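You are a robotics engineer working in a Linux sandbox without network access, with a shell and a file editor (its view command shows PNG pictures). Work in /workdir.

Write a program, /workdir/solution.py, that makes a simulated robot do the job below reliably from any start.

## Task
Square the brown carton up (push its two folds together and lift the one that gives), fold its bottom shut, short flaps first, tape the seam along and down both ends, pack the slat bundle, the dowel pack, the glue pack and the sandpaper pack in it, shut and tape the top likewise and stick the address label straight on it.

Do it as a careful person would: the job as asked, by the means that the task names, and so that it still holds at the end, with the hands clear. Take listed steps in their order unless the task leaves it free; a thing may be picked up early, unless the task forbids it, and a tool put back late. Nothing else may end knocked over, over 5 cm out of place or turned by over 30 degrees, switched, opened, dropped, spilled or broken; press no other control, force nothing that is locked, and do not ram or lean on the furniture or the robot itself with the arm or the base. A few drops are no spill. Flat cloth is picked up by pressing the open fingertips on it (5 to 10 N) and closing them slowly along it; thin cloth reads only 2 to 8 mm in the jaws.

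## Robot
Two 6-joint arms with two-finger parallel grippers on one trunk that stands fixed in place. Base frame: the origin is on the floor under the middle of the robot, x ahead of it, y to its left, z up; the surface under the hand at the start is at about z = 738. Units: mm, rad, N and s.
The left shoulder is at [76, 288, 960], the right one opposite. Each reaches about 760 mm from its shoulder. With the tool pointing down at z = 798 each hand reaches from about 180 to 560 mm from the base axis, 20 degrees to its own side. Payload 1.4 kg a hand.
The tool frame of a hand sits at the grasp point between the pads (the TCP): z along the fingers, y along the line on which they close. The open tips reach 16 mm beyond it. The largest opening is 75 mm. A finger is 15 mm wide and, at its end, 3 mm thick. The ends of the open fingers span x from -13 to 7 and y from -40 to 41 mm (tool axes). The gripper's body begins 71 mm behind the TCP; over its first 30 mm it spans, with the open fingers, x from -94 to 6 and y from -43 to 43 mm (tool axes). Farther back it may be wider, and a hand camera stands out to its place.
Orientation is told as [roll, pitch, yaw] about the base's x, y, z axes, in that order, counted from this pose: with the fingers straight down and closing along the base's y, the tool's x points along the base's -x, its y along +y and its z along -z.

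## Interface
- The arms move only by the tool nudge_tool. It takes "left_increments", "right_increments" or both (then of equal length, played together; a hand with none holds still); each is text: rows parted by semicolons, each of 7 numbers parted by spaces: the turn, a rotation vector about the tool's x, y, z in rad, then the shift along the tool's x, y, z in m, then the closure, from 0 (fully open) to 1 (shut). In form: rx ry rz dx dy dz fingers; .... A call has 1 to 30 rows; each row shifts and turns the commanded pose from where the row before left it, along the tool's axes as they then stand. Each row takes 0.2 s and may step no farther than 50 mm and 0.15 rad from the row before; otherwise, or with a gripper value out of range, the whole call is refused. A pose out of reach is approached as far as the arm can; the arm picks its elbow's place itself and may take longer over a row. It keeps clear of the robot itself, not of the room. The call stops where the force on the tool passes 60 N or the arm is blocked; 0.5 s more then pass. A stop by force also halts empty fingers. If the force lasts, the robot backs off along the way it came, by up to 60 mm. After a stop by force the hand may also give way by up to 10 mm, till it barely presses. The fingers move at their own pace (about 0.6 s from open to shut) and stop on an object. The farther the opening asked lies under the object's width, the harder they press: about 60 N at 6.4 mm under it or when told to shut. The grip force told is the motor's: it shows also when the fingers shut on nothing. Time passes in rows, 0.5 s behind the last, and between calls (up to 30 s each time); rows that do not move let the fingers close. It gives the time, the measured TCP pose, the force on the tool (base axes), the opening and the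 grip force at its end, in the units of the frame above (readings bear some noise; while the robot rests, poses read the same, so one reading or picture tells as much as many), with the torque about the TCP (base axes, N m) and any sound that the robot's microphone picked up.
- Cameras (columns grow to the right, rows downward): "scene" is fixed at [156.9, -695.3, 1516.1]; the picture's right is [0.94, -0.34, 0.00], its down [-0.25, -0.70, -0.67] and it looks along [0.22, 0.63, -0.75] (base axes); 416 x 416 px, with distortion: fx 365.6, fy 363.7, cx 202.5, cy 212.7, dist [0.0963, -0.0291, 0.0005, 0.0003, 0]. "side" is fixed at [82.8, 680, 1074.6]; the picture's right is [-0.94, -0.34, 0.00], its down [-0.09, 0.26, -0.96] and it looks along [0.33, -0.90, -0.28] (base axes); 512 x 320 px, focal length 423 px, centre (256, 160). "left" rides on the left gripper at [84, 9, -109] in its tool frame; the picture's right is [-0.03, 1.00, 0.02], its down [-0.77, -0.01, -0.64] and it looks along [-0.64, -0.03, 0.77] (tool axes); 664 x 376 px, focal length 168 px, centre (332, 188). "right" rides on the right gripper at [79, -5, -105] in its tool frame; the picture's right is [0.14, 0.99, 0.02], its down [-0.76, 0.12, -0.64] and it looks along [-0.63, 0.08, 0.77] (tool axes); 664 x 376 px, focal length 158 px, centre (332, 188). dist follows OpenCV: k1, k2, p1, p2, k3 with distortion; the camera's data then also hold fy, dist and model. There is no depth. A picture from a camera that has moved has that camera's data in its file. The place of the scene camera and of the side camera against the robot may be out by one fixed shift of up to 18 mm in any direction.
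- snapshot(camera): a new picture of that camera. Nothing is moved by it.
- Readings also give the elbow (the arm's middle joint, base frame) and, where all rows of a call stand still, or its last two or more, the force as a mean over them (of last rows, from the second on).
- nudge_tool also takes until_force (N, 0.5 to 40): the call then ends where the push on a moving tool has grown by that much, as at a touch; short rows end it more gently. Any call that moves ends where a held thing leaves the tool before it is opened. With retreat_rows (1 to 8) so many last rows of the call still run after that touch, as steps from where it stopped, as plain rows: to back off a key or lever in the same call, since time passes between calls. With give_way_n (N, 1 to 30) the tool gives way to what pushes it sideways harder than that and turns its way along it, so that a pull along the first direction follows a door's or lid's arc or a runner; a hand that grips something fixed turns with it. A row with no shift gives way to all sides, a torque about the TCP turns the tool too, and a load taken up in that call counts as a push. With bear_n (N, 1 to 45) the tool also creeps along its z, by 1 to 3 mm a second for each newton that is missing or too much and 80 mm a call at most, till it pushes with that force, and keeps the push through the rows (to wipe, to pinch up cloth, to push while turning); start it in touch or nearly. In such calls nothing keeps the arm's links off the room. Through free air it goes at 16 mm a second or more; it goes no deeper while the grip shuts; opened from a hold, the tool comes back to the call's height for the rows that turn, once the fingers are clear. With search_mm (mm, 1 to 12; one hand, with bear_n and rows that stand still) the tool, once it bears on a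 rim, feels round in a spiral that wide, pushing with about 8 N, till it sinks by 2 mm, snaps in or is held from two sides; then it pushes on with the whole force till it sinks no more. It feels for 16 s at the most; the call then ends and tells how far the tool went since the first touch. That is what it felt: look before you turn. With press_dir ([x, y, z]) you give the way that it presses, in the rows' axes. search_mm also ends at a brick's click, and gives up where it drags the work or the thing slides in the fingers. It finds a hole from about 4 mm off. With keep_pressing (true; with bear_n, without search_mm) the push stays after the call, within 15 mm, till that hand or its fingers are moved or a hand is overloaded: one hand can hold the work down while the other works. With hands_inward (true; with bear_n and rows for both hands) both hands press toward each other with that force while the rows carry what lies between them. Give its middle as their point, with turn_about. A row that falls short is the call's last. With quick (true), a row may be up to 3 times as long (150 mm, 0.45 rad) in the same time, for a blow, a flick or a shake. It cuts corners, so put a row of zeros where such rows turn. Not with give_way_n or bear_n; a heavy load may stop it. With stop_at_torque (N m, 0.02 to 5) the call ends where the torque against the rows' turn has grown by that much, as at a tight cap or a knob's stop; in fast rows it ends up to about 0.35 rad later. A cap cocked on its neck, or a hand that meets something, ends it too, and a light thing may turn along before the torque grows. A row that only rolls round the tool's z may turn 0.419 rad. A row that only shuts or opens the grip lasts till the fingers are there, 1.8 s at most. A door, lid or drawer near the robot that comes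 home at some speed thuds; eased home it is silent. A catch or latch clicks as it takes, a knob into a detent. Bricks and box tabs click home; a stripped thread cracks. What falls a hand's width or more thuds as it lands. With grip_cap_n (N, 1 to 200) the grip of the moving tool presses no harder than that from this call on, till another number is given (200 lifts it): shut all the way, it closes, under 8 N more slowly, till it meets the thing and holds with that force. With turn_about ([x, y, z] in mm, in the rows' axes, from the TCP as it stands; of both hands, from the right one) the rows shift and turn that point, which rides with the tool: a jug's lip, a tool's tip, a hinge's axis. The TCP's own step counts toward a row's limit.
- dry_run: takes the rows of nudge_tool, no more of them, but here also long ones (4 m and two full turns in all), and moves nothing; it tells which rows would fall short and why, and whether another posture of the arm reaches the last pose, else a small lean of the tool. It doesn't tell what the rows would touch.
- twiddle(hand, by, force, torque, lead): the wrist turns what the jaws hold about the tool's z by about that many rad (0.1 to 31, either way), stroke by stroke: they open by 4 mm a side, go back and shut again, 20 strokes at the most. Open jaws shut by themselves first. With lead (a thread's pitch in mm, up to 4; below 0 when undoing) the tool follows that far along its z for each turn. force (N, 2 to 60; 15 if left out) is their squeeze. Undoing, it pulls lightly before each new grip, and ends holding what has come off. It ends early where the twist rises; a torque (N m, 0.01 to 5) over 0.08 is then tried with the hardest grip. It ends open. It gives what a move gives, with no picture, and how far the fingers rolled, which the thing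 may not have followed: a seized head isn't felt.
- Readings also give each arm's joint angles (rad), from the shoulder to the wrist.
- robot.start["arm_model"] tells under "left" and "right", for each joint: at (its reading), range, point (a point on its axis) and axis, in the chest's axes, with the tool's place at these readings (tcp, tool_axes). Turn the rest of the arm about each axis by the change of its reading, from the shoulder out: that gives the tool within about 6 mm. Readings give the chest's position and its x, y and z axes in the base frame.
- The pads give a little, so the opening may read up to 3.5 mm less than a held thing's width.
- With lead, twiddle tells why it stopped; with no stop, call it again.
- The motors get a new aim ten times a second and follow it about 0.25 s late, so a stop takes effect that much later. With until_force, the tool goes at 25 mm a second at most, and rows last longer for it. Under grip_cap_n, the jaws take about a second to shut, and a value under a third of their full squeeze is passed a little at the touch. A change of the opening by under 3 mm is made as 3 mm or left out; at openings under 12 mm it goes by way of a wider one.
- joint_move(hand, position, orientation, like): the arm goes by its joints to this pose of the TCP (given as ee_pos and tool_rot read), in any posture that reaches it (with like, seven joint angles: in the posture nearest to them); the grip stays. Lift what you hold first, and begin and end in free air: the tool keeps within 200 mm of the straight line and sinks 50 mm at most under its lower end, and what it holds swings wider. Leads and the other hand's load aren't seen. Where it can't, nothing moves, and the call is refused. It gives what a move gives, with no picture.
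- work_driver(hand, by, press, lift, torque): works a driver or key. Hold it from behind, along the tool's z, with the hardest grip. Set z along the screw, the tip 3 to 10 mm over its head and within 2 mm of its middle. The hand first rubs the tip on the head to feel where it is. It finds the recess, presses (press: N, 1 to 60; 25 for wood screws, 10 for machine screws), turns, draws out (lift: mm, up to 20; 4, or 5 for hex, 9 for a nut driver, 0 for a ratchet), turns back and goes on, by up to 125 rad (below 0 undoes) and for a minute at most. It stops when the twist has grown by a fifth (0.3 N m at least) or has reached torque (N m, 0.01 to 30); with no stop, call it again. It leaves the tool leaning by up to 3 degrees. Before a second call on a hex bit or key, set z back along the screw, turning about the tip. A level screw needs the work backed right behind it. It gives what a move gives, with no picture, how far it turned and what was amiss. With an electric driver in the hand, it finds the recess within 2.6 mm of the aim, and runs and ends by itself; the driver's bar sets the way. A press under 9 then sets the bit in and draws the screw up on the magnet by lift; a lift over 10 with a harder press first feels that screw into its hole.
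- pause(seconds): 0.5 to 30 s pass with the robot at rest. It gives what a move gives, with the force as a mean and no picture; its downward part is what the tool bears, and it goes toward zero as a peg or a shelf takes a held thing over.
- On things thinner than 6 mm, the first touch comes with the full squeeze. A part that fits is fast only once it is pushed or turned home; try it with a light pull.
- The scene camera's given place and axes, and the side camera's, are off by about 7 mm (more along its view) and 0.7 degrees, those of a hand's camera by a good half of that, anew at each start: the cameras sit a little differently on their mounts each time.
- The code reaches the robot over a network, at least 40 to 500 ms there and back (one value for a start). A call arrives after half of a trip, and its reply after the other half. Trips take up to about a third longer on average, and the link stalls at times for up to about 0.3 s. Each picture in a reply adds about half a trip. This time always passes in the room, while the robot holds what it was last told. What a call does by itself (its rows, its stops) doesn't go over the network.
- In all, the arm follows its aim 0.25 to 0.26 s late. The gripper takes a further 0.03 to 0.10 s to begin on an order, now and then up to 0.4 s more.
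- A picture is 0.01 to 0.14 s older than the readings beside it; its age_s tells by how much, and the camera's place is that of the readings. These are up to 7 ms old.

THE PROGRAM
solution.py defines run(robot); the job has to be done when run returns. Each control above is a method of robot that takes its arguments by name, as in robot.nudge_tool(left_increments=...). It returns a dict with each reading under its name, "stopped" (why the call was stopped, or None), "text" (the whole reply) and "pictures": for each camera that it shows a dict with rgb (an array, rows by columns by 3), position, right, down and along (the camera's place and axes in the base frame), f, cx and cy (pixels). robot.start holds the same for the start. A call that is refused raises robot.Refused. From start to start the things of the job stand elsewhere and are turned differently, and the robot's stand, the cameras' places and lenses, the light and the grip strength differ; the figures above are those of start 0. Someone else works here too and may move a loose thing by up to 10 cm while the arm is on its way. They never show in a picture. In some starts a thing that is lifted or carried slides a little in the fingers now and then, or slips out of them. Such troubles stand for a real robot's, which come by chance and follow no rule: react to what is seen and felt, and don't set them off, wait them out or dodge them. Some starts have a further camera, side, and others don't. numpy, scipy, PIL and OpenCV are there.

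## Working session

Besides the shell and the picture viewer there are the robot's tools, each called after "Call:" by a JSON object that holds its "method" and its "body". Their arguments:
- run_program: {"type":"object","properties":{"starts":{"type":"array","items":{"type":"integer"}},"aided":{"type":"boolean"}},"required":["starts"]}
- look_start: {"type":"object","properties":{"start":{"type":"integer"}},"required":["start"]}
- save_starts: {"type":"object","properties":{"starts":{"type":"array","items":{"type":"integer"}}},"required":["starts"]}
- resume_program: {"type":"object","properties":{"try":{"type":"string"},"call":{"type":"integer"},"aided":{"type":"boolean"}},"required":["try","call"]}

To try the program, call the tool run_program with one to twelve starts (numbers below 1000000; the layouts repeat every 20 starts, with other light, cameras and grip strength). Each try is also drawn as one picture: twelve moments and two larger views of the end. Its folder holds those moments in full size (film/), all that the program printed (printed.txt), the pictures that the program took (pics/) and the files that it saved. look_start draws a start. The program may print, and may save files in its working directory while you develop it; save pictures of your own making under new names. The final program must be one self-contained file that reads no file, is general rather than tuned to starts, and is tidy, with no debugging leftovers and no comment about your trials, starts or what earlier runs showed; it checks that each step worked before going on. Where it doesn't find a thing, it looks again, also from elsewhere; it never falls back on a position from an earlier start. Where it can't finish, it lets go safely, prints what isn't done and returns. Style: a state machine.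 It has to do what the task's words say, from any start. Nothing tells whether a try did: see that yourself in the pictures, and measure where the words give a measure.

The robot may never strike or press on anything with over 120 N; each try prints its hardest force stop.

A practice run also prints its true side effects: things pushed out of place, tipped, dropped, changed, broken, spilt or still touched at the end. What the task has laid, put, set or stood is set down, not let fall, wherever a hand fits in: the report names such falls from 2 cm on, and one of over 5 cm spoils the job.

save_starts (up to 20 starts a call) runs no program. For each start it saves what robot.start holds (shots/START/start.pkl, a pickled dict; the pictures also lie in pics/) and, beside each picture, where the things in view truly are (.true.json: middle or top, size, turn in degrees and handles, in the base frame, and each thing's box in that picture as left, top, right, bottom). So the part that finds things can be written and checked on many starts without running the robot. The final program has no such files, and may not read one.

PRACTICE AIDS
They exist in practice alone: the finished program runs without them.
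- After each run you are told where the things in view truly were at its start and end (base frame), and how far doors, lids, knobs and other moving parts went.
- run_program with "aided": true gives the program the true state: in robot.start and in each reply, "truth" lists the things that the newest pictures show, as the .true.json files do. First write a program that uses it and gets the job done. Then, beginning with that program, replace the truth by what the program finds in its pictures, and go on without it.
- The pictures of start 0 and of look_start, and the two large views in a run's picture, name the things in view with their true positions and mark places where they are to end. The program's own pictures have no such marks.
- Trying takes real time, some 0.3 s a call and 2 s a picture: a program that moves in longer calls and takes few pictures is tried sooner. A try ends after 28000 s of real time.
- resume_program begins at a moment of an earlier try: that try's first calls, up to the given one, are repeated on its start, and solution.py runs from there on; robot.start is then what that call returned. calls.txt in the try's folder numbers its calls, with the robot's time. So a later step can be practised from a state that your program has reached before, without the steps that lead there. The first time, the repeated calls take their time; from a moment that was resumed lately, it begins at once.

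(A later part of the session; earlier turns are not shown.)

```bash
cd /workdir/dev; sed -n 330,645p job.py
```

```text
    def stand_up(self):
        """Takes the carton by a long flap and stands it at its place, with the end in work up."""
        goal, lying = self.places["work"], bool(self.carton.pitch)
        if not lying and apart(self.carton.place(), goal) < 30:
            return self.pack if self.end_in_work() == "top" else self.fold_short
        if self.carton.is_shut():
            self.slide_carton(goal)
            return self.stand_up
        tries, jaws = [], 60 if lying else 40
        for share in (1.0, 0.7, 0.4):
            place = blend(self.carton.place() @ placed(0, -50 * self.carton.pitch, 0), goal, share)
            place[0, 3] = max(place[0, 3], 340 * lying)
            for side in LONG[:1] if lying else LONG:
                stages, flaps = self.carton_way(side, place, 6)
                options = Options(self.pinch_way(flaps, FLAP_GRIPS[side][:, None]), [jaws] * 2 + [4] * 5 + [30] * 2, touching=0)
                scenes = [self.around() + [(T, half + 8) for T, half in stage.boxes([side])] for stage in stages[:1] + stages + stages[-1:]]
                tries += [(rate(h, options, scenes).max(), h, side, place, options, scenes) for h in HANDS]
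            score, hand, side, place, options, scenes = max(tries, key=lambda t: t[0])
            if score >= 15:
                break
        if lying and score < 12 and apart(self.carton.place(), self.places["facing"]) > 20:
            self.slide_carton(self.places["facing"])
            return self.stand_up
        options = options._replace(liking=-np.abs(FLAP_GRIPS[side][:, 1, 3]) / (12 if lying else 30))
        grip = FLAP_GRIPS[side][self.plan({hand: options}, scenes, "move the carton")[hand]]
        way = lambda: self.pinch_way(self.carton_way(side, place, 16)[1], grip)
        path = self.pinch(hand, way, jaws)
        self.arms.move({hand: path[2:-1]}, step=14)
        self.carton = self.carton.moved(place)._replace(pitch=0.0)
        self.release(hand)
        self.inspect()
        return self.stand_up

    def carton_way(self, side, place, count):
        """The carton on its way to stand at a place, and the poses of the flap that it is taken by.

        Its foot can be dragged but not pushed, so it is brought home before the carton tips over it."""
        carton, stages, flaps = self.carton, [], []
        first, last = carton.place() @ carton.foot(), place @ carton._replace(pitch=0.0).foot()
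        for s in np.linspace(0, 1, count):
            stage = carton._replace(pitch=carton.pitch * (1 - s))
            stages.append(stage.moved(blend(first, last, min(s / 0.65, 1) if carton.pitch else s) @ inverse(stage.foot())).off_the_trunk())
            bend, lift = (-rad(28) * (1 - s) ** 0.7, 5 * math.sin(math.pi * s)) if carton.pitch else (0, 0)
            flaps.append(shifted(stages[-1].hinge(side, carton.angle(side) + bend), lift * EZ))
        edge = (0, 0, FLAP - 10)
        at_rest = shifted(flaps[0], apply(carton.hinge(side, carton.angle(side)), edge) - apply(flaps[0], edge))
        return stages[:1] + stages, np.array([at_rest] + flaps)

    @staticmethod
    def pinch_way(flaps, grips):
        """The hand's poses while it holds a flap, with its approach before them and its retreat after."""
        poses = flaps @ grips
        return np.concatenate([drawn_back(poses[..., :1, :, :]), poses, drawn_back(poses[..., -1:, :, :])], -3)

    def pinch(self, hand, way, opening):
        """Takes hold of a flap at the start of a way, which is worked out anew after a last look."""
        self.arms.grip(hand, opening)
        self.go({hand: way()[0]})
        self.glance()
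        path = way()
        self.arms.move({hand: path[:2]}, step=12)
        self.arms.grip(hand, 0)
        if not 1.2 < self.arms.width(hand) < 9:
            raise Trouble("the flap isn't between the fingers")
        return path

    def release(self, hand):
        self.arms.grip(hand, 30)
        self.arms.move({hand: drawn_back(self.arms.aimed[hand])})

    # ------------------------------------------------------------ folding
    def fold_short(self):
        """Over-folds the short flaps as far as there is room in the carton, so that they stay down."""
        carton = self.carton
        least = math.degrees(min(carton.flap0, carton.flap2))
        if least > (48 if self.packed else 78) or max(carton.flap1, carton.flap3) > rad(20):
            return self.fold_long
        if least > 48:
            self.overfold(152 - 5 * int(self.setbacks["fold_short"]))
        else:
            self.fold_one(END, 102)
        self.inspect()
        return self.stand_up

    def fold_long(self):
        if min(self.carton.flap1, self.carton.flap3) > rad(42):
            return self.ready_gun
        self.fold_one(BROAD, 92)
        self.inspect()
        return self.fold_long if apart(self.carton.place(), self.places["work"]) < 45 else self.stand_up

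    def fold_one(self, sides, deepest):
        """Breaks the crease of one of two opposite flaps. Once both are broken, pushes the higher one down."""
        stiff = sorted(side for side in sides.values() if self.carton.angle(side) < rad(14) and self.visits[self.end_in_work(), side] < 2)
        if not (stiff and self.crease(stiff)):
            self.push_flap(sides, min(HANDS, key=lambda h: self.carton.angle(sides[h])), deepest)

    def flap_point(self, side, step):
        return apply(self.carton.hinge(side, rad(step[0])), (5 + step[2], 0, step[1]))

    def approach_flaps(self, sides, strokes):
        """Takes the fingertips to the start of a stroke each, on opposite sides. Gives a hand's poses from one step to another."""
        stages = [self.carton] * len(BACKING)
        for h, side in sides.items():
            stages = [stage.folded([side], max(rad(step[0]), stage.angle(side))) for stage, step in zip(stages, strokes[h])]
        turns = self.plan_touch({h: [self.flap_point(sides[h], step) for step in strokes[h]] for h in HANDS},
                                [self.around() + stage.boxes() for stage in stages], "fold the flaps")

        def poses(h, first, last, count):
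            return [self.touching(h, turns[h], self.flap_point(sides[h], step), -step[3] * self.carton.hinge(sides[h], rad(step[0]))[:3, 0])
                    for step in np.linspace(first, last, count + 1)[1:]]

        self.go({h: poses(h, strokes[h][0], strokes[h][0], 1)[0] for h in HANDS})
        self.glance()
        return poses

    def push_flap(self, sides, hand, deepest):
        """Pushes a flap down, square to its face and as hard as it takes, while the other hand backs the carton."""
        arms, backer = self.arms, OTHER[hand]
        strokes = {hand: stroke(self.carton.angle(sides[hand]), deepest, 60, 0), backer: BACKING}
        poses = self.approach_flaps(sides, strokes)
        arms.move({h: poses(h, *strokes[h][:2], 3) for h in HANDS}, step=12)
        hinge, steps = self.carton.hinge(sides[hand]), {h: strokes[h][1] for h in HANDS}
        angle, force, slid = steps[hand][0], 2.0, np.zeros(3)
        for _ in range(9):
            goal = min(angle + 17, deepest)
            before, steps = steps, {hand: (goal, 62, 0, force), backer: (*BACKING[1][:3], 0.5 + 0.8 * force * max(math.cos(rad(goal)), 0))}
            arms.move({h: shifted(np.array(poses(h, before[h], steps[h], 3)), slid * (h == hand)) for h in HANDS}, step=12)
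            slid = hinge[:3, 0] * np.clip((arms.tip(backer) - self.flap_point(sides[backer], BACKING[1])) @ hinge[:3, 0], -25, 0)
            out, _, up = apply(inverse(hinge), arms.tip(hand) - slid)
            angle = math.degrees(math.atan2(-out, up)) + 4
            LOG("     push %.0f F%.1f -> %.0f r%.0f slid %.0f" % (goal, force, angle, math.hypot(out, up), np.linalg.norm(slid)))
            force = np.clip(force + 0.8 + (goal - angle) / 7, 1, 12)
            if angle > deepest - 6:
                break
        arms.wait(5)
        arms.move({h: poses(h, steps[h], strokes[h][4], 9) + poses(h, *strokes[h][4:], 2) for h in HANDS}, step=12)
        self.carton = self.carton.folded([sides[hand]], rad(strokes[hand][-1][0]))

    def overfold(self, deepest):
        """Pushes both short flaps far into the carton at once."""
        strokes = {h: stroke(self.carton.angle(END[h]), deepest, 44, 5) for h in HANDS}
        poses = self.approach_flaps(END, strokes)
        for legs, seconds in (((0, 1, 2), 6), ((3, 4), 0.5)):
            self.arms.move({h: [T for k in legs for T in poses(h, *strokes[h][k:k + 2], (3, 3, 13, 9, 2)[k])] for h in HANDS}, step=12)
            self.arms.wait(seconds)
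        self.carton = self.carton.folded(SHORT, rad(0.6 * deepest))

    def crease(self, sides):
        """Bends one of these flaps over between the fingers, if there is room. The other hand keeps short flaps that stand up out of its way."""
        arms, carton = self.arms, self.carton
        holding = min(carton.flap0, carton.flap2) < rad(84) and tuple(sides) == LONG
        lying = frame((0, 0, 0), turn(EY, rad(47)) @ DOWN) @ placed(52, 0, 26)
        holds = np.array([placed(0, aside, -6) @ about(2, rad(heading + flip)) @ about(0, rad(roll)) @ lying for aside in (0, -25, 25)
                          for heading in (0, -12, 12) for flip in (0, 180) for roll in (0, -15, 15)])
        tries = []
        for last in (75, 60, 48, 40, 33):
            for side, hand in itertools.product(sides, HANDS):
                angles = np.linspace(carton.angle(side), rad(last), 5)
                stages = [carton.folded(SHORT if side in LONG else [], SQUARE).folded([side], angle) for angle in np.r_[angles[0], angles, 0.55 * angles[-1]]]
                scenes = [self.around() + stage.boxes([side]) for stage in stages]
                options = {hand: Options(self.pinch_way(carton.hinge(side, np.r_[angles, 0.55 * angles[-1]]), FLAP_GRIPS[side][:, None])[:, [*range(6), 7]],
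                                         [40] * 2 + [4] * 4 + [30], touching=0)}
                if holding:
                    hold_path = [shifted(top_of(carton) @ holds, up * EZ) for up in (0, 0, 0, 0, 130, 130, 130)]
                    options[OTHER[hand]] = Options(np.stack(hold_path, 1), liking=-np.abs(holds[:, 1, :3]) @ (6, 0, 6))
                    scenes = [self.around() + stage.boxes([side, *SHORT]) for stage in stages]
                tries.append((choose(options, scenes)[0], last, side, hand, options, scenes))
            if max(t[0] for t in tries) >= 14:
                break
        score, last, side, hand, options, scenes = max(tries, key=lambda t: t[0])
        if score < ENOUGH:
            return False
        ways = self.plan(options, scenes, "crease a flap")
        grip, holder = FLAP_GRIPS[side][ways[hand]], OTHER[hand]

        def bend(first, last, force=5.0):
            flaps = self.carton.hinge(side, np.radians(np.linspace(first, last, 2 + int(abs(last - first) / 4))))
            arms.move({hand: [leaning(hand, flap @ grip, -force * EZ, torque=-0.04 * force * flap[:3, 1]) for flap in flaps]})

        if holding:
            arms.grip(holder, 0)
            self.go({holder: options[holder].poses[ways[holder], -1], hand: options[hand].poses[ways[hand], 0]})
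        self.pinch(hand, lambda: self.pinch_way(self.carton.hinge(side, vec(self.carton.angle(side))), grip), 40)
        if holding:
            hold = top_of(self.carton) @ holds[ways[holder]]
            arms.move({holder: [shifted(hold, 60 * EZ), leaning(holder, hold, -4 * EZ, (-52, 0, -26))]}, step=12)
        bend(math.degrees(self.carton.angle(side)), last / 2)
        if holding:
            arms.move({holder: [hold, shifted(hold, 130 * EZ)]}, step=20)
        bend(last / 2, last)
        arms.wait(3)
        bend(last, 0.55 * last, 0)
        self.carton = self.carton.folded([side], rad(0.55 * last)).folded(SHORT if holding else [], rad(86))
        self.visits[self.end_in_work(), side] += 1
        self.release(hand)
        return True

    # ------------------------------------------------------------ taping
    def ready_gun(self):
        """Turns the gun on the table till the hand can take it the way round that taping needs."""
        if apart(self.carton.place(), self.places["work"]) >= 45:
            return self.stand_up
        gun = self.things["tape gun"]
        self.examine(gun)
        if side_of(gun.pose):
            self.right_gun()
        elif self.ease_of(TAPING_GRIP, gun.pose[None])[0] < 12:
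            spots = self.gun_spots(0, 10)
            self.shift_gun(spots[self.ease_of(TAPING_GRIP, spots) >= 24])
        else:
            return self.tape
        return self.ready_gun

    def ease_of(self, grip, poses):
        """How well the gun can be taken with a grip and lifted, at each of these poses."""
        return rate("right", Options(shifted(poses[:, None] @ grip, vec(0, 110)[:, None] * EZ), 40), [self.scene(self.things["tape gun"])] * 2)

    def gun_spots(self, side, degrees, margin=25):
        """Free places for the gun to rest on this side, turned in steps of so many degrees."""
        gun = self.things["tape gun"]
        x, y, yaw = np.transpose(list(itertools.product(range(200, 561, 40), range(-620, -199, 40), np.radians(range(-180, 180, degrees)))))
        spots = placed(x, y, self.floor + gun.half[2], yaw + yaw_of(gun.pose)) @ SIDES[side]
        return spots[self.is_free(gun, spots, self.work_zones(), margin)]

    def shift_gun(self, goals):
        """Moves the gun close over the table to the nearest of these goals that it can get to, or else toward them."""
        gun = self.things["tape gun"]
        if not len(goals):
            raise Trouble("there is no room to turn the tape gun")
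        side = side_of(gun.pose)
        grips, liking = gun_grips(side, (0, -18, 18))
        scenes = [self.scene(gun) + gun_core(gun)] * 2 + [self.scene(gun)] * 2
        nearest = min(goals, key=lambda goal: apart(gun.pose, goal))
        for goals, wanted in ((goals, gun.pose), (self.gun_spots(side, 30), nearest)):
            ways = np.array([[blend(gun.pose, goal, s) for s in np.linspace(0, 1, 9)] for goal in goals])
            clear = self.is_free(gun, ways[:, 1:-1], margin=8).all(1)
            cost = np.array([apart(wanted, goal) / 25 for goal in goals]) * (1 if wanted is gun.pose else 8) + 15 * ~clear
            options = self.carry_options(gun, grips, liking - cost[:, None], goals, 55)["right"]
            if rate("right", options, scenes).max() >= ENOUGH:
                break
        goal, grip = divmod(self.plan({"right": options}, scenes, "move the tape gun")["right"], len(grips))
        rise = 15 if clear[goal] else 100
        self.pick(gun, "right", grips[grip], rise)
        way = shifted(ways[goal] @ self.held["right"][1], rise * EZ)
        if joints_for("right", way)[1].min() > 0.03:
            self.arms.move({"right": way}, step=15)
        else:
            self.go({"right": above("right", goals[goal] @ self.held["right"][1], 55)})
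        self.put_down("right", goals[goal], min(rise, 55))

    def right_gun(self):
        """Gives the fallen gun a quarter turn toward its plate: it is set down so far tilted that it sinks the rest of the way."""
        arms, gun = self.arms, self.things["tape gun"]
        side = side_of(gun.pose)
        after, share = (3, 0.85) if side == 2 else (0, 0.6)
        (grips, liking), spots = gun_grips(side, [0]), self.gun_spots(after, 20, 35)
        goals = spots @ inverse(SIDES[after]) @ frame(23 * EZ, blend(SIDES[side], SIDES[after], share)[:3, :3])
        first, last = np.tile(gun.pose @ grips, (len(goals), 1, 1)), (goals[:, None] @ grips).reshape(-1, 4, 4)
        options = Options(np.stack([above("right", first, 90), first, shifted(last, 70 * EZ), last, drawn_back(last)], 1), self.jaws_for(gun),
                          liking=np.add.outer([-apart(gun.pose, goal) / 60 for goal in goals], liking).ravel())
        scenes = [self.scene(gun) + gun_core(gun)] * 2 + [self.scene(gun)] * 3
        if not len(goals) or rate("right", options, scenes).max() < ENOUGH:
            spots = self.gun_spots(side, 20)
            self.shift_gun(spots[self.ease_of(grips[liking.argmax()], spots) >= 24])
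            return
        goal, grip = divmod(self.plan({"right": options}, scenes, "turn the tape gun over")["right"], len(grips))
        self.pick(gun, "right", grips[grip], 90)
        last = goals[goal] @ self.held["right"][1]
        self.go({"right": shifted(last, 70 * EZ)})
        arms.move({"right": shifted(last, 10 * EZ)}, step=15)
        PEEK(self, "scene", "right")
        self.put_down("right", goals[goal], 10)
        arms.move({"right": drawn_back(last, 70)}, step=10)
        PEEK(self, "scene", "right")
        gun.pose = spots[goal]

    def tape(self):
        """Runs a strip up the right end and along the seam to past its middle, while the left hand holds the flaps down."""
        arms, gun = self.arms, self.things["tape gun"]
        shut = lambda: self.carton.folded(range(4), SQUARE)
        way = self.plan(taping_options(self.carton), [self.around(gun) + shut().boxes()] * 5, "tape the seam")["left"]
        holding = lambda: taping_options(self.carton)["left"].poses[way, 0]
        self.pick(gun, "right", TAPING_GRIP, 110)
        grip = self.held["right"][1]
        arms.grip("left", WIDEST)
        self.go({"right": gun_poses(self.carton, [(180, -20, 45)], grip)[0], "left": shifted(holding(), 80 * EZ)})
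        self.glance()
        hold, spring = holding(), 0 if self.carton.is_shut() else 6
        arms.move({"left": [shifted(hold, 65 * EZ)] + [leaning("left", hold, -force * EZ, TIP) for force in (spring, 14)]}, step=12)
        if abs(arms.tip("left")[2] - top_of(self.carton)[2, 3]) > 20:
            raise Trouble("the fingers don't hold the flaps down")
        self.carton = shut()
        self.glance()
        top, roller, trim = top_of(self.carton), (inverse(grip) @ ROLLER)[:3, 3], np.zeros(3)
        for row in UP_THE_WALL + ALONG_THE_TOP:
            pose, push = shifted(gun_poses(self.carton, [row], grip)[0], top[:3, :3] @ trim), top[:3, :3] @ (row[3], 0, row[4])
            arms.move({"right": leaning("right", pose, push, roller), "left": leaning("left", hold, push * (-0.8, -0.8, 0) - 14 * EZ, TIP)}, step=10)
            miss = apply(inverse(top) @ arms.pose("right"), roller) - (row[0], 0, row[1])
            trim = np.clip((miss[0] if row[3] and row[1] < -20 else trim[0], trim[1] - 0.6 * miss[1], miss[2] if row[4] else trim[2]),
                           (-9, -20, -9), (6, 20, 6))
            LOG("     roll", row[:2], apply(inverse(top) @ arms.pose("right"), roller), trim, apply(inverse(top), arms.tip("left")))
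            if row[4] and miss[2] < -18:
                arms.move({"right": [shifted(arms.pose("right"), top[:3, :3] @ (12, 0, up)) for up in (0, 70)]}, step=10)
                break
        arms.move({"left": [hold, shifted(hold, 70 * EZ)]})
        self.go({"right": shifted(gun.pose @ grip, 110 * EZ)})
        self.put_down("right", gun.pose)
        return self.check_tape

    def check_tape(self):
        """Looks for tape from the middle of the seam to down the right end; it is redder than the card beside it."""
        self.inspect()
        if not self.carton.is_shut():
            return self.fold_long
```

```bash
cd /workdir/dev; cat bench.py
```

```text
# ---------------------------------------------------------------- what is known of the bench, and skills for working at it
HOME = vec(-0.3, 0.0, 1.5, 1.2, 1.7, -0.2)
ASIDE = vec(-0.9, 0.0, 1.6, 1.2, 2.2, -0.2)
SURVEY = [HOME, (0.1, 0.5, 1.9, 1.3, 0.9, 1.1), (-0.5, 0.2, 2.2, 0.3, 1.1, 1.9), (0.1, 0.2, 2.3, -0.2, 1.3, 1.9),
          (0.5, 0.5, 1.4, 1.4, 2.1, 1.1), (-0.7, -0.1, 1.7, 1.3, 1.8, -0.4), (0.3, 0.6, 1.7, 1.1, 2.5, -1.6),
          (0.0, 0.2, 2.3, 1.0, 2.4, -1.8), (0.7, 0.1, 2.2, 1.4, 1.6, -1.8)]
HEADINGS = {"tape gun": range(-90, 91, 10), "flat carton": range(-132, -47, 6), "label": range(-40, 41, 10),
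            "leaflet": range(-21, 22, 3)}
GUN_BALLS = vec((-140, -17, 0, 18), (-110, -17, 0, 18), (-80, -17, 0, 18), (140, -49, 14, 15), (140, -49, -14, 15),
                (128, -20, 16, 10), (128, -20, -16, 10), (100, -25, -12, 17),
                *[(35 + 30 * math.cos(a), 9 + 30 * math.sin(a), 0, 29) for a in np.radians(range(0, 360, 60))])
GUN_WEIGHT, GUN_CENTRE = 4.5, vec(15, -5, 0)
GRAIN_DEPTH = 1.0                       # mm by which the table's grain seems to lie under its top
NEAR = 18.0                             # mm by which a thing may be off its expected place without a new plan


def balls_in_hand(thing, grip):
    """Balls that cover a held thing, in tool axes."""
    if thing.name == "tape gun":
        balls = GUN_BALLS
    else:
        (length, width), radius = thing.half[:2] - thing.half[2], thing.half[2]
        balls = vec(*[(x, y, 0, radius) for x in np.linspace(-length, length, 5) for y in (-width, width)])
    return np.column_stack([apply(inverse(grip), balls[:, :3]), balls[:, 3]])


def pack_grips(pack):
    """Tool poses in a pack's axes that take it by its width, and how much each is liked."""
    grips, liking = [], []
    alongs = (0, -20, 20, -38, 38) if pack.half[0] > 80 else (0,)
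    for along, pitch, roll, flip in itertools.product(alongs, (0, -15, 15, 30, 42, -30), (0, -12, 12), (0, 1)):
        R = placed(along, 0, 0, math.pi * flip) @ about(0, rad(roll)) @ about(1, -rad(pitch)) @ frame((0, 0, 0), DOWN)
        lowest = apply(R, [(x, y, 16) for x in (-13, 7) for y in (-35, 35)])[:, 2].min()
        grips.append(shifted(R, -2 * R[:3, 0] * EX + EZ * (max(5 - pack.half[2], pack.half[2] - 24) - abs(roll) / 4 - lowest)))
        liking.append(-abs(pitch) / 8 - abs(roll) - abs(along) / 8)
    return np.array(grips), np.array(liking)


def pinches(half_width, depth):
    """Tool poses that pinch a sheet near its edge (x is the sheet's normal, z points over the edge)."""
    grips = []
    for slant, along, flip in itertools.product(np.radians(range(-90, 91, 15)), np.linspace(-half_width, half_width, 7), (1, -1)):
        fingers = vec(0, -math.sin(slant), -math.cos(slant))
        grip = frame((0, along, depth), aim(fingers, flip * np.cross(EX, fingers)))
        body = np.column_stack([apply(grip, HAND_BALLS[:, :3]), HAND_BALLS[:, 3]])
        if gap_to_box(body, frame((0, 0, depth - 100)), vec(0, half_width + 15, 114)).min() > 3:
            grips.append(grip)
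    return np.array(grips)


def above(hand, T, rise):
    """Tool poses over these. High up, the arm gets there only with the fingers leaning outward."""
    foot = placed(*np.moveaxis(T[..., :3, 3], -1, 0), np.arctan2(T[..., 1, 3] - 300 * SIDE[hand], T[..., 0, 3] - 60))
    along_jaws = rise * EZ - min(rise, 115) * T[..., 2:3, 1] * T[..., :3, 1]
    return shifted(foot @ about(1, -rad(max(rise - 115, 0) / 6)) @ inverse(foot) @ T, along_jaws)


def drawn_back(T, distance=55):
    return T @ placed(0, 0, -distance)


class Bench:
    def __init__(self, robot):
        self.arms = Arms(robot)
        self.table, self.floor = None, 740.0
        self.things, self.packed, self.lost = {}, [], []
        self.carton = self.last_seen = None
        self.clarity = 0.55             # how well the carton has fitted its pictures of late
        self.doubts = []                # where a thing and the hand were when a quick look missed it
        self.mishaps = []               # the hands' aims when the step in work went wrong
        self.held = {}                  # hand: the thing and the tool's pose in its axes

    # ------------------------------------------------------------ room to move
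    def around(self, *without):
        """Boxes for the table, the walls behind and beside it, and the things on it but the carton."""
        skipped = [*without, *self.packed, *(thing for thing, _ in self.held.values())]
        boxes = [(self.table, TABLE_HALF * (3, 3, 1)), (self.table @ frame(TABLE_HALF * (2, 0, 0)), TABLE_HALF * (1, 3, 20)),
                 (self.table @ frame(TABLE_HALF * (0, -2.05, 0)), TABLE_HALF * (3, 1, 20))]
        return boxes + [box for thing in self.things.values() if thing not in skipped for box in thing.boxes()]

    def scene(self, *without):
        return self.around(*without) + self.carton.boxes()

    def on_table(self, points, margin=0.0):
        return covered(points, [(self.table, TABLE_HALF)], -margin)

    def plan(self, options, scenes, purpose):
        """The way for each hand that works. A hand that doesn't is taken out of the other's way."""
        options = {h: o._replace(liking=o.liking - 25 * self.has_failed(h, o.poses)) for h, o in options.items()}
        score, ways = choose(options, scenes)
        if score < ENOUGH:
            raise Trouble(f"there is no room to {purpose}")
        for hand, way in ways.items():
            if OTHER[hand] not in ways:
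                q = np.vstack([self.arms.joints(hand), joints_for(hand, options[hand].poses[way])[0]])
                self.make_way(OTHER[hand], arm_balls(hand, np.linspace(q[:-1], q[1:], 3).reshape(-1, 6), 40).reshape(1, -1, 4),
                              scenes[len(scenes) // 2] + scenes[-1])
        return ways

    def has_failed(self, hand, ways):
        """How often each way has gone wrong in this step."""
        return sum(((np.linalg.norm(ways[..., :3, 3] - aims[hand][:3, 3], axis=-1) < 60)
                    & (np.linalg.norm(ways[..., :3, :3] - aims[hand][:3, :3], axis=(-1, -2)) < 0.6)).any(-1) for aims in self.mishaps)

    def handiest(self, options, scenes):
        return max(options, key=lambda h: rate(h, options[h], scenes).max())

    def make_way(self, hand, balls, boxes):
        own = self.arms.balls(hand)
        if (gap_between(own, balls)[0] < 70 or gap_to_boxes(own, boxes)[0] < 30) and not len(self.arms.carried[hand]):
            self.take_view(hand, self.carton.pose()[:3, 3], avoid=balls, boxes=boxes)

    def go(self, goals):
        """Takes the hands to free poses, one after the other."""
        arms = self.arms
        room = {h: arm_balls(h, joints_for(h, T)[0], arms.width(h), arms.carried[h]) for h, T in goals.items()}
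        gap = lambda h: gap_between(room[h], arms.balls(OTHER[h]))[0]
        order = sorted(goals, key=gap, reverse=True)
        if gap(order[0]) < 15 or not arms.route(order[0], goals[order[0]], self.scene()):
            arms.travel(OTHER[order[0]], tool_pose(OTHER[order[0]], ASIDE), self.scene())
        for hand in order:
            arms.travel(hand, goals[hand], self.scene())

    def back_off(self, hand):
        """Draws a hand away from whatever it is close to."""
        T = self.arms.pose(hand)
        ways = np.array([unit(d) for d in itertools.product((-1, 0, 1), (-1, 0, 1), (0, 1, 3)) if any(d)] + [-T[:3, 2]])
        poses = shifted(T, ways[:, None] * vec(20, 40, 60)[:, None])
        q, margin = joints_for(hand, poses)
        balls = arm_balls(hand, q.reshape(-1, 6), self.arms.width(hand), self.arms.carried[hand])
        gaps = np.min([gap_to_self(hand, balls), gap_between(balls, self.arms.balls(OTHER[hand])),
                       gap_to_boxes(balls, self.scene())], 0).reshape(-1, 3)
        merit = np.minimum(gaps, 30).sum(1) - 15 * ways @ T[:3, 2] + 2000 * np.minimum(margin.min(1) - 0.04, 0)
        self.arms.move({hand: [T, poses[merit.argmax(), -1]]}, step=15)

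    # ------------------------------------------------------------ looking
    def take_stock(self, views):
        """Learns the arms' errors, the table and where everything lies from one or more rounds of views of the whole table."""
        latest = views[-2 * len(SURVEY):]
        least = 0.33 * len(latest) / len(views)
        errors, height, _ = calibrate(views, self.arms.errors, self.floor, [match_marks], (20, 20, 8, 8, 3, 3, 1.5, 1.5, 1, 1))
        errors, height, _ = calibrate(views, errors, height, [match_grain], (6, 3, 2, 1, 1, 1))
        flat = self.find_all(latest, find_table(views, height), ["tape gun", "flat carton"], 0.1)["flat carton"]
        for tolerances in ((4, 2, 1, 1), (1, 0.5, 0.5, 0.5)):
            errors, height, share = calibrate(views, errors, height, [match_marks, match_grain], tolerances, flat.boxes())
        if share < 0.4:
            raise Trouble("the views of the table don't agree")
        height += GRAIN_DEPTH
        self.table, self.floor = find_table(views, height), height
        self.things = self.find_all(latest, self.table, KINDS, max(least, 0.1))
        self.arms.errors = errors
        self.arms.aimed = {h: self.arms.pose(h) for h in HANDS}
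        self.carton = self.last_seen = Carton(0, 0, height, 0, SQUARE, rad(88)).moved(self.things.pop("flat carton").pose)

    @staticmethod
    def find_all(views, table, names, least):
        """Finds the things one by one; of the packs, which are much alike, always the clearest first."""
        found, (ahead, aside, _) = {}, apply(inverse(table), MAP).transpose(2, 0, 1)
        while len(found) < len(names):
            waiting = [Thing(name) for name in names if name not in found]
            sightings = [(thing, thing.search(views, table, [box for other in found.values() for box in other.boxes()],
                                              {"leaflet": ahead > 0, "label": aside < 150}.get(thing.name, True),
                                              yaw_of(table) + np.radians(HEADINGS.get(thing.name, range(0, 180, 12)))))
                         for thing in (waiting if waiting[0].name in PACKS else waiting[:1])]
            thing, sighting = max(sightings, key=lambda s: s[1][2])
            thing.pose, thing.half, thing.clarity = sighting
            if thing.clarity < least:
                raise Trouble(f"the {thing.name} isn't found")
            found[thing.name] = thing
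        return found

    def take_view(self, hand, target, distances=(290, 400), avoid=None, boxes=(), unlike=(), facing=EZ):
        """Takes a hand to where its camera sees the target's face, from another side than the cameras at unlike."""
        poses = viewpoints(target, distances)
        scores, q = rate(hand, Options(poses[:, None], self.arms.width(hand), touching=0), [self.around()]), joints_for(hand, poses)[0]
        poses, q = poses[scores >= 20], q[scores >= 20]
        if not len(q):
            raise Trouble(f"the {hand} camera can't get a view")
        balls, sights = arm_balls(hand, q, self.arms.width(hand)), (poses @ CAMERA)[:, :3, 3] - target
        others = [self.arms.balls(OTHER[hand])] + ([] if avoid is None else [avoid])
        gap = np.min([gap_between(balls, b) - 35 for b in others] + [gap_to_boxes(balls, [*self.scene(), *boxes])], 0)
        merit = np.minimum(gap, 40) - 2 * np.abs(q - self.arms.joints(hand)).max(1) + np.minimum(SIDE[hand] * poses[:, 1, 3] - 100, 0) / 12
        sights /= np.linalg.norm(sights, axis=1, keepdims=True)
        merit += 80 * np.minimum(sights @ facing, 0.5)
        for eye in unlike:
            merit -= 20 * np.maximum(sights @ unit(eye - target), 0.3)
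        self.arms.travel(hand, poses[merit.argmax()] if gap[merit.argmax()] > 5 else tool_pose(hand, ASIDE), self.scene())

    def views_of(self, target, hands, distances=(290, 400), views=()):
        """These views and one more from each of the hands, each from another side."""
        views = list(views)
        for hand in hands:
            if not len(self.arms.carried[hand]):
                self.take_view(hand, target, distances, unlike=[view.pose[:3, 3] for view in views])
                views.append(self.arms.look(hand))
        return views

    def see_carton(self, views, reach=10, tries=0, least=0.45):
        guesses = [self.carton]
        if reach > 100:
            guesses += [self.carton._replace(pitch=pitch, yaw=self.carton.yaw + rad(turned), shear=0.0)
                        for pitch, turned in ((0.0, 0), (0.0, 90), (SQUARE, 0), (SQUARE, 180))]
        fits = [guess.fit(views, reach, tries) for guess in guesses]
        if tries and apart(self.last_seen.pose(), self.carton.pose()) > NEAR:
            fits.append(self.last_seen.fit(views, reach, tries // 2))
        carton, fit = max(fits, key=lambda found: found[1] + 0.04 * (found is fits[0]))
        NOTE.append("q%.2f" % fit)
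        if fit < least * self.clarity:
            return False
        self.carton = self.last_seen = carton
        self.clarity = np.clip(0.7 * self.clarity + 0.3 * fit, 0.4, 0.7)
        return True

    def inspect(self):
        """Looks the carton over from two sides, and from more, and farther afield, if that leaves doubt."""
        views = []
        for distances, *search in (((290, 400), 30, 8, 0.65), ((330, 460), 80, 30, 0.6), ((380, 520), 130, 25, 0.5)):
            views = self.views_of(self.carton.pose()[:3, 3], HANDS, distances, views)
            if self.see_carton(views, *search):
                return
        raise Trouble("the carton isn't found")

    def is_new_doubt(self, pose):
        """Notes that a quick look has missed a thing at this pose. If it did so before and the thing was there, the view is to blame."""
        case = np.r_[pose[:3, 3], min((self.arms.tip(h) for h in HANDS), key=lambda tip: np.linalg.norm(tip - pose[:3, 3]))]
        self.doubts.append(case)
        return all(np.abs(case - other).max() > 10 for other in self.doubts[:-1])

    def glance(self):
        """Looks at the carton from where the hands are, just before they touch it."""
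        before = self.carton
        if not self.see_carton([self.arms.look(h) for h in HANDS]) or apart(before.pose(), self.carton.pose()) > NEAR:
            if self.is_new_doubt(before.pose()):
                raise Moved("the carton has moved")
            self.carton = before

    def see_thing(self, thing, views, reach):
        """Takes the thing to be where it seems to be, within so many mm of its last place, and tells whether that is sure."""
        others = [box for other in self.things.values() if other is not thing for box in other.boxes()] + [self.footprint(self.carton)]
        yaws = yaw_of(thing.pose) + np.radians({"tape gun": range(-180, 180, 10), "label": range(-50, 51, 10)}.get(thing.name, range(-84, 85, 12)))
        found = [thing.fit(views, self.floor, *thing.pose[:2, 3], yaw_of(thing.pose), side_of(thing.pose))]
        if found[0][2] < 0.7 * thing.clarity:
            found.append(thing.search(views, self.table, others, np.linalg.norm(MAP[..., :2] - thing.pose[:2, 3], axis=-1) < reach, yaws))
        if thing in self.lost and thing.name in PACKS:
            toppled = copy.copy(thing)
            toppled.half = thing.half[[0, 2, 1]]
            found += [toppled.fit(views, self.floor, *pose[:2, 3], yaw_of(pose)) for pose, _, fit in found if fit > 0]
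        pose, half, fit = max(found, key=lambda f: f[2])
        NOTE.append("fit %.2f/%.2f" % (fit, thing.clarity))
        if fit > 0.33 * thing.clarity:
            thing.pose, thing.half = pose, half
        return fit > (0.4 if side_of(thing.pose) == 2 else 0.55) * thing.clarity

    def examine(self, thing):
        """Finds a thing again from close by, or else from farther off."""
        hand, views = "left" if thing.pose[1, 3] > 0 else "right", []
        for distances, reach in (((200, 330), 160), ((280, 430), 280), ((350, 520), 700), ((230, 380), 160)):
            views = self.views_of(thing.pose[:3, 3], [hand] * 2, distances, views[-2:])
            if self.see_thing(thing, views[-2:], reach):
                return
        raise Trouble(f"the {thing.name} isn't found")

    def check_on(self, thing, hand):
        """Looks at a thing from over it, just before the hand touches it."""
        before = thing.pose
        if not self.see_thing(thing, [self.arms.look(hand)], 130) or apart(before, thing.pose) > NEAR:
            thing.pose = before
            if self.is_new_doubt(before):
                self.examine(thing)
                raise Moved(f"the {thing.name} has moved")

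    @staticmethod
    def footprint(carton, margin=0.0):
        lying = carton.pitch > 1
        return carton.place(), vec(124 + 87 * abs(math.sin(carton.shear)), 136 if lying else 89, 0) + margin

    # ------------------------------------------------------------ pushing with the fingertips
    def plan_touch(self, points, scenes, purpose, turns=None):
        """How to turn the shut hands so that their fingertips can go through these points."""
        turns = turns or {h: TURNS for h in points}
        ways = self.plan({h: Options(tips_at(points[h], turns[h])) for h in points}, scenes, purpose)
        for hand in points:
            self.arms.grip(hand, 0)
        return {h: turns[h][way] for h, way in ways.items()}

    @staticmethod
    def touching(hand, R, point, force=(0, 0, 0), tip=TIP):
        return leaning(hand, frame(point - R @ tip, R), force, tip)

    @staticmethod
    def shove_options(start, goal, contacts, steepness):
        """For fingertips that push a thing along; a contact is a point of its side and the way out from there."""
        stages = [(start, 22, 50), (start, 18, 0), (blend(start, goal, 0.5), 8, 0), (goal, 8, 0), (goal, 22, 50)]
        options = {}
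        for h, (point, out) in contacts.items():
            turns = TURNS[(TURNS[:, 2, 2] < -steepness) & ((TURNS[:, :, 2] @ stages[2][0][:3, :3] @ out < 0.45) | (len(contacts) == 1))]
            options[h] = Options(tips_at([apply(T, point + gap * out + up * EZ) for T, gap, up in stages], turns), liking=-10 * turns[:, 2, 2])
        return options, [stage[0] for stage in stages]

    def feel_table(self, poses):
        """Lowers the fingertips to the table; poses gives each hand's pose at a height. Tells the heights at which they touch."""
        heights = {h: -9.0 for h in HANDS}
        for _ in range(2):
            self.arms.move({h: poses(h, heights[h] - 2) for h in HANDS}, step=10, rows=2)
            heights = {h: self.arms.tip(h)[2] - self.floor for h in HANDS}
        if max(heights.values()) > 12:
            raise Trouble("the fingers have come down on something")
        return heights

    def shove(self, start, goal, contacts, steepness, clamp, scene_at, check):
        """Pushes a thing along with fingertips. With a clamping force they go right down to the table."""
        options, stages = self.shove_options(start, goal, contacts, steepness)
        ways = self.plan(options, [scene_at(T) for T in stages], "push it along")

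        def pose(hand, T, gap, up=0.0, force=0.0):
            point, out = contacts[hand]
            tip = apply(T, point + gap * out + (up + table[hand]) * EZ)
            return self.touching(hand, options[hand].poses[ways[hand], 0, :3, :3], tip, -force * T[:3, :3] @ out)

        table = {h: 0.0 for h in HANDS}
        for hand in contacts:
            self.arms.grip(hand, 0)
        self.go({h: pose(h, start, 22, 50) for h in contacts})
        start = check()
        self.arms.move({h: pose(h, start, 18, 25) for h in contacts}, step=10)
        if clamp:
            table = self.feel_table(lambda h, up: pose(h, start, 18, up))
        way = [blend(start, goal, s) for s in np.linspace(0, 1 + 8 / apart(start, goal), 12)]
        for steps in ([(start, 18), (start, 3), *[(T, 3, 0, clamp) for T in way]], [(goal, 3), (goal, 18), (goal, 22, 50)]):
            self.arms.move({h: [pose(h, *step) for step in steps] for h in contacts}, step=10)

    def slide_carton(self, goal):
        """Slides the lying carton between two fingertips at its folds, or turns or pushes the shut one by its walls."""
        carton, start = self.carton, self.carton.place()
        if carton.pitch:
            fold = 204 if carton.shear > 1 else 124
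            choices = [{h: (vec(-SIDE[h] * fold, ahead, 0.5), -SIDE[h] * EX) for h in HANDS} for ahead in (0, 35, -35, 70, -70, 100, 115)]
        else:
            shift, turned, height = (inverse(start) @ goal)[:3, 3], wrap(yaw_of(goal) - carton.yaw), top_of(carton)[2, 3] - self.floor - 25
            walls = [(vec(-80 * np.sign(turned), 89, 0), EY), (vec(124, 55 * np.sign(turned), 0), EX)]
            if np.abs(shift).max() > 150 * abs(turned):
                out = np.eye(3)[np.abs(shift).argmax()]
                walls, goal, height = [(out * (124, 89, 0), out)], start @ frame(out * shift), min(height, 110)
            choices = [{h: (s * SIDE[h] * point + height * EZ, s * SIDE[h] * out) for h in HANDS} for s in (1, -1) for point, out in walls]
        scene_at = lambda T: self.around() + carton.moved(T).boxes()

        def rating(place, contacts):
            options, stages = self.shove_options(start, place, contacts, 0.7)
            return min(choose(options, [scene_at(T) for T in stages])[0], 20)

        def check():
            self.glance()
            return self.carton.place()

        tries = []
        for place in (goal, blend(start, goal, 0.6), shifted(start, (goal - start)[:3, 3] * 0.4), blend(start, goal, 0.3)):
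            tries += [(rating(place, contacts), place, contacts) for contacts in choices]
            score, place, contacts = max(tries, key=lambda t: t[0])
            if score >= 12:
                break
        self.shove(start, place, contacts, 0.7, 4.0 if carton.pitch else 0.0, scene_at, check)
        self.carton = self.carton.moved(place)
        self.inspect()

    # ------------------------------------------------------------ picking up and putting down
    def carry_options(self, thing, grips, liking, goals, rise):
        """For each hand, every grip with every goal: over the thing, at it, over the goal and at that."""
        last = (goals[:, None] @ grips).reshape(-1, 4, 4)
        first, liking = np.tile(thing.pose @ grips, (len(goals), 1, 1)), np.broadcast_to(liking, (len(goals), len(grips))).ravel()
        return {h: Options(np.stack([above(h, first, 55), first, above(h, last, rise), last], 1), self.jaws_for(thing) - 8, liking=liking)
                for h in HANDS}

    @staticmethod
    def width_of(thing):
        return 2 * (GUN_HANDLE[1] if thing.name == "tape gun" else thing.half)[1]

    def jaws_for(self, thing):
        return WIDEST if side_of(thing.pose) % 2 else min(self.width_of(thing) + 26, WIDEST)

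    def holds(self, hand):
        thing = self.held[hand][0]
        return -10 < self.arms.width(hand) - self.width_of(thing) < (42 if side_of(thing.pose) % 2 else 10)

    def pick(self, thing, hand, grip, rise):
        arms, firmly = self.arms, thing.name == "tape gun"
        arms.grip(hand, self.jaws_for(thing))
        self.go({hand: above(hand, thing.pose @ grip, 55)})
        self.check_on(thing, hand)
        thing.home = thing.pose if thing.home is None else thing.home
        arms.move({hand: [above(hand, thing.pose @ grip, up) for up in (45, 0)]}, step=12)
        if not firmly:
            arms.settle(hand)
        arms.grip(hand, 0, 200 if firmly else 22)
        grip = inverse(thing.pose) @ blend(thing.pose @ grip, arms.pose(hand), 0.5)
        self.held[hand], arms.carried[hand] = (thing, grip), balls_in_hand(thing, grip)
        if firmly:
            arms.weight[hand] = GUN_WEIGHT, apply(inverse(grip), GUN_CENTRE)
        if self.holds(hand):
            arms.move({hand: above(hand, thing.pose @ grip, rise)}, step=12)
        if not self.holds(hand):
            raise Trouble(f"the {thing.name} isn't in the hand")

    def put_down(self, hand, goal, rise=55):
        """Lowers the held thing, which hangs over its goal, and lets go of it."""
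        arms, (thing, grip) = self.arms, self.held[hand]
        if self.holds(hand):
            arms.move({hand: [above(hand, goal @ grip, up) for up in (min(rise, 115), 10, -3)]}, step=15, rows=3)
        if not self.holds(hand):
            raise Trouble(f"the {thing.name} has slipped out")
        if thing.name in PACKS:
            arms.settle(hand)
        else:
            arms.weight[hand] = 0.0, TIP
            arms.move({hand: shifted(goal @ grip, -3 * EZ)}, rows=3)
        arms.grip(hand, min(arms.width(hand) + (14 if thing.name in PACKS else 30), WIDEST))
        self.forget_load(hand)
        thing.pose = goal
        if thing.name in PACKS:
            self.part_with(thing, hand, goal @ grip)
        arms.move({hand: [above(hand, goal @ grip, up) for up in (np.clip(rise, 55, 115), max(rise, 55))]}, step=20)

    def part_with(self, pack, hand, T):
        """Lifts the open hand a little from a pose. A pack that clings to a finger is set down again and twisted off."""
        arms, before = self.arms, self.arms.look(hand)
        top = apply(pack.pose, np.stack(np.meshgrid(np.linspace(-0.9, 0.9, 30), np.linspace(-0.8, 0.8, 15), 1), -1)[:, :, 0] * pack.half)
        pixels = before.project(top)
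        for twist in (8, -8, 14, -14):
            arms.move({hand: above(hand, T, 22)}, step=8)
            after = arms.look(hand)
            came, stayed = (np.std(after.colours(p) - before.colours(pixels), axis=(0, 1)).sum() for p in (pixels, after.project(top)))
            LOG("     part %.2f %.2f" % (came, stayed), "CLINGS" * int(came < 0.85 * stayed))
            if came >= 0.85 * stayed:
                return
            arms.move({hand: [shifted(T, -8 * EZ), shifted(T @ frame(TIP) @ about(1, rad(twist)) @ frame(-TIP), -12 * EZ), T]}, step=4)
        self.lost.append(pack)
        raise Trouble(f"the {pack.name} clings to a finger")

    def forget_load(self, hand):
        del self.held[hand]
        self.arms.carried[hand], self.arms.weight[hand] = NO_BALLS, (0.0, TIP)

    def is_free(self, thing, poses, zones=(), margin=22.0):
        """Whether the thing would lie on the table at these poses, off all other things and out of the zones."""
        boxes = thing.boxes(np.eye(4))
        spread = np.stack(np.meshgrid(np.linspace(-1, 1, 5), (-1, 1), 0), -1).reshape(-1, 3)
        rim = np.vstack([apply(part, spread * half) for part, half in boxes])
        points = rim @ poses[..., :3, :3].swapaxes(-1, -2) + poses[..., None, :3, 3]
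        others = [box for other in self.things.values() if other is not thing for box in other.boxes()] + [self.footprint(self.carton)]
        borne = self.on_table(points[..., len(spread) * (len(boxes) > 1):, :], margin)
        return borne.all(-1) & ~(covered(points, others, margin) | covered(points, zones)).any(-1)
```

```bash
cd /workdir/dev; cat carton.py plan.py
```

```text
# ---------------------------------------------------------------- the carton
SQUARE = math.pi / 2
REACH_OF_WALL, HINGE_HEIGHT, FLAP, TOP = (122.0, 87.0), (46.5, 50.5), 86.0, 52.5


class Carton(NamedTuple):
    """Its x runs along the seam and its z toward the end in work. That end points up, or sideways at a square pitch.

    The sides are numbered round z from +x, so 0 and 2 bear the short flaps. A flap's angle grows as it is folded in."""
    x: float
    y: float
    floor: float
    yaw: float
    pitch: float = 0.0
    shear: float = 0.0
    flap0: float = 0.0
    flap1: float = 0.0
    flap2: float = 0.0
    flap3: float = 0.0
    other_flaps: float = 0.0

    def angle(self, side):
        return self[6 + side]

    def is_shut(self):
        return min(self.flap1, self.flap3) > rad(80)

    def folded(self, sides, angle):
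        return self._replace(**{f"flap{side}": angle for side in sides})

    def moved(self, place):
        return self._replace(x=place[..., 0, 3], y=place[..., 1, 3], yaw=yaw_of(place))

    def place(self):
        return placed(self.x, self.y, self.floor, self.yaw)

    def lowest_edge(self):
        """How far the edge that it is tipped over lies beside its middle and under it."""
        aside, under = REACH_OF_WALL[1] * np.cos(self.shear) + 2, TOP + (FLAP - 2) * np.cos(self.other_flaps)
        return under * np.sin(self.pitch) - aside * np.cos(self.pitch), aside * np.sin(self.pitch) + under * np.cos(self.pitch)

    def foot(self):
        return placed(0, self.lowest_edge()[0], 0)

    def off_the_trunk(self):
        (trunk, half), rim = TRUNK[0], apply(self.pose(), [(x, -89, z) for x in (-124, 124) for z in range(-50, 141, 10)])
        front, _, top = trunk[:3, 3] + half + 14
        return self._replace(x=self.x + np.minimum(front - rim[:, 0], 2 * (top - rim[:, 2]) + 20).max(initial=0))

    def pose(self):
        return placed(self.x, self.y, self.floor + self.lowest_edge()[1], self.yaw) @ about(0, self.pitch)

    def hinge(self, side, angle=0.0):
        """The pose of a flap at this angle: x out of its outer face, z from the middle of the hinge to its edge."""
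        reach, height = REACH_OF_WALL[side % 2], HINGE_HEIGHT[side % 2]
        wall = (placed(reach * np.sin(self.shear), reach * np.cos(self.shear), height, SQUARE) if side % 2
                else placed(reach, 0, height, -self.shear))
        return self.pose() @ about(2, math.pi * (side // 2)) @ wall @ about(1, -angle)

    def boxes(self, without=()):
        boxes = []
        for side in range(4):
            hinge, width, height = self.hinge(side), REACH_OF_WALL[1 - side % 2], HINGE_HEIGHT[side % 2]
            flap = vec(2, width - 4, FLAP / 2)
            boxes += [(hinge @ placed(0, 0, -height), vec(2, width, height)),
                      (hinge @ placed(0, 0, -2 * height) @ about(1, self.other_flaps) @ placed(0, 0, -FLAP / 2), flap)]
            if side not in without:
                boxes.append((hinge @ about(1, -self.angle(side)) @ placed(0, 0, FLAP / 2), flap))
        return boxes

    def leeway(self, reach):
        """How far each of its values may be off, if its place may be off by reach mm."""
        shear = 0.02 if self.other_flaps else min(reach / 90, 0.4) if self.pitch else 0.06
        flaps = 0.0 if self.is_shut() else 0.03 if self.shear > rad(30) else 0.14
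        return vec(reach, reach, 1.5, reach / 200, 0, shear, *[flaps] * 4, 0)

    def fit(self, views, reach, tries):
        """The carton near this one that fits the views best, and how well. With tries, its place and flaps are searched for."""
        rng, shape = np.random.default_rng(0), CARTON_SHAPE

        def best(rows, lead):
            """The first row, which is the expected one, unless the views speak for another by more than its lead."""
            return Carton(*rows[np.argmax(shape.evidence(rows, views, 3.0)[0] + lead * np.eye(len(rows))[0])])._replace(floor=self.floor)

        starts = self + self.leeway(reach) * rng.normal(size=(tries, len(self))) * (np.arange(len(self)) < 6)
        if self.pitch and not self.other_flaps:
            starts[::2, 5] = np.radians(rng.uniform(0, 88, len(starts[::2])))
        carton = best([shape.settle(self, self.leeway(10), views)] + [shape.settle(start, self.leeway(40), views, (9, 6, 3.5, 2)) for start in starts], 2)
        for side in () if not tries or carton.shear > rad(30) else (1,) if self.pitch else (1, 3, 0, 2):
            if side % 2 or max(carton.flap1, carton.flap3) < rad(15):
                carton = best([carton] + [carton.folded([side], rad(angle)) for angle in range(*((-42, 95) if side % 2 else (-12, 115)), 6)], 12)
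        carton = Carton(*shape.settle(carton, self.leeway(10), views, (1.7, 1)))
        own = [shape.evidence([shape.settle(carton, 4.0 * (np.arange(len(self)) < 3), [view], (2, 1))], [view]) for view in views]
        total, seen = np.sum(own, 0)[:, 0]
        return carton._replace(floor=self.floor), total / (seen + 8)


def carton_panels(rows):
    poses, halves = zip(*Carton(*rows.T).boxes())
    return np.stack(poses, 1), np.tile(halves, (len(rows), 1, 1))


CARTON_SHAPE = Shape(carton_panels, Carton(0, 0, 0, 0), tint(5.7, 3.5), 16, True)


# ---------------------------------------------------------------- choosing how to hold the hands
TURNS = np.array([turn(EZ, heading) @ turn(EY, -rad(tilt)) @ DOWN @ turn(EZ, rad(roll)) for tilt in range(0, 100, 10)
                  for heading in np.linspace(0, 2 * math.pi, max(1, int(30 * math.sin(rad(tilt)))), endpoint=False)
                  for roll in range(0, 360, 15)])
AMPLE, ENOUGH = 25.0, 8.0               # ratings: hundredths of a rad from the joints' limits, or mm of room


class Options(NamedTuple):
    """Ways for one hand to go through the stages of a move."""
    poses: np.ndarray                   # (ways, stages, 4, 4)
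    opening: float = 0.0                # or one for each stage
    carried: np.ndarray = NO_BALLS
    touching: int = 2                   # so many of a finger's balls, from its tip on, may touch table and carton
    liking: np.ndarray = 0.0


def tips_at(points, turns, tip=TIP):
    """Tool poses that put the fingertips at each of the points, with each of the turns."""
    return frame(np.asarray(points, float) - (turns @ tip[..., None]).swapaxes(-1, -2), turns[..., None, :, :])


def rate(hand, options, scenes):
    """How much room each way leaves; scenes holds the boxes that stand about at each stage."""
    q, margin = joints_for(hand, options.poses)
    score = np.minimum(100 * margin.min(1), AMPLE)
    tips = [len(options.carried) + first + k for first in (0, len(FINGER_BALLS)) for k in range(options.touching)]
    for stage, (boxes, opening) in enumerate(zip(scenes, np.broadcast_to(options.opening, len(scenes)))):
        alive = np.flatnonzero(score > 0)
        if len(alive):
            balls = arm_balls(hand, q[alive, stage], opening, options.carried)
            gap = np.minimum(gap_to_boxes(np.delete(balls, tips, 1), boxes, 10.0),
                             gap_to_boxes(balls, [box for box in boxes if isinstance(box, Solid)], 10.0))
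            score[alive] = np.min([score[alive], gap_to_self(hand, balls) / 2 + 6, 2 * gap + ENOUGH], 0)
    return score + (score >= ENOUGH) * (3 * np.minimum(margin.min(1), 0.6) + options.liking - np.min(options.liking))


def sweep(hand, options, ways):
    """The arm's balls in these ways: (stages, ways, balls, 4)."""
    return np.array([arm_balls(hand, q, np.max(options.opening), options.carried)
                     for q in joints_for(hand, options.poses[ways])[0].swapaxes(0, 1)])


def choose(options, scenes):
    """The best way for each of one or two hands that work at once, and the rating of that choice."""
    scores = {h: rate(h, o, scenes) for h, o in options.items()}
    best = min(s.max() for s in scores.values()), {h: s.argmax() for h, s in scores.items()}
    if len(options) == 1 or best[0] < ENOUGH:
        return best
    rng, found = np.random.default_rng(0), []
    ways = {h: np.argsort(-s - 12 * rng.random(len(s)) * (s >= ENOUGH))[:min(150, (s >= ENOUGH).sum())] for h, s in scores.items()}
    balls = {h: sweep(h, options[h], ways[h]) for h in HANDS}
    for attempt in range(4):
        now = {h: rng.integers(len(ways[h])) if attempt else scores[h][ways[h]].argmax() for h in HANDS}
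        for h in (HANDS * 2)[attempt % 2:][:3]:
            other = OTHER[h]
            gap = np.min([gap_between(a, b[now[other], None]) for a, b in zip(balls[h], balls[other])], 0) - 10
            own, others = scores[h][ways[h]], scores[other][ways[other][now[other]]]
            least = np.minimum(gap, np.minimum(own, others))
            merit = np.minimum(least, AMPLE) + 0.05 * np.minimum(gap, 50) + 0.2 * (own + others)
            now[h] = merit.argmax()
        found.append((merit.max(), least[now[h]], {h: ways[h][now[h]] for h in HANDS}))
    return max(found, key=lambda f: f[0])[1:]


def viewpoints(target, distances, count=4000):
    """Tool poses from which the hand's camera sees a target past the fingers."""
    rng = np.random.default_rng(0)
    spread = lambda low, high: np.radians(rng.uniform(low, high, count))
    return (frame(target) @ about(2, spread(0, 360)) @ about(1, spread(115, 160)) @ placed(0, 0, -rng.uniform(*distances, count))
            @ about(2, spread(0, 360)) @ about(0, spread(-24, -14)) @ about(1, spread(-28, 28)) @ inverse(CAMERA))
```

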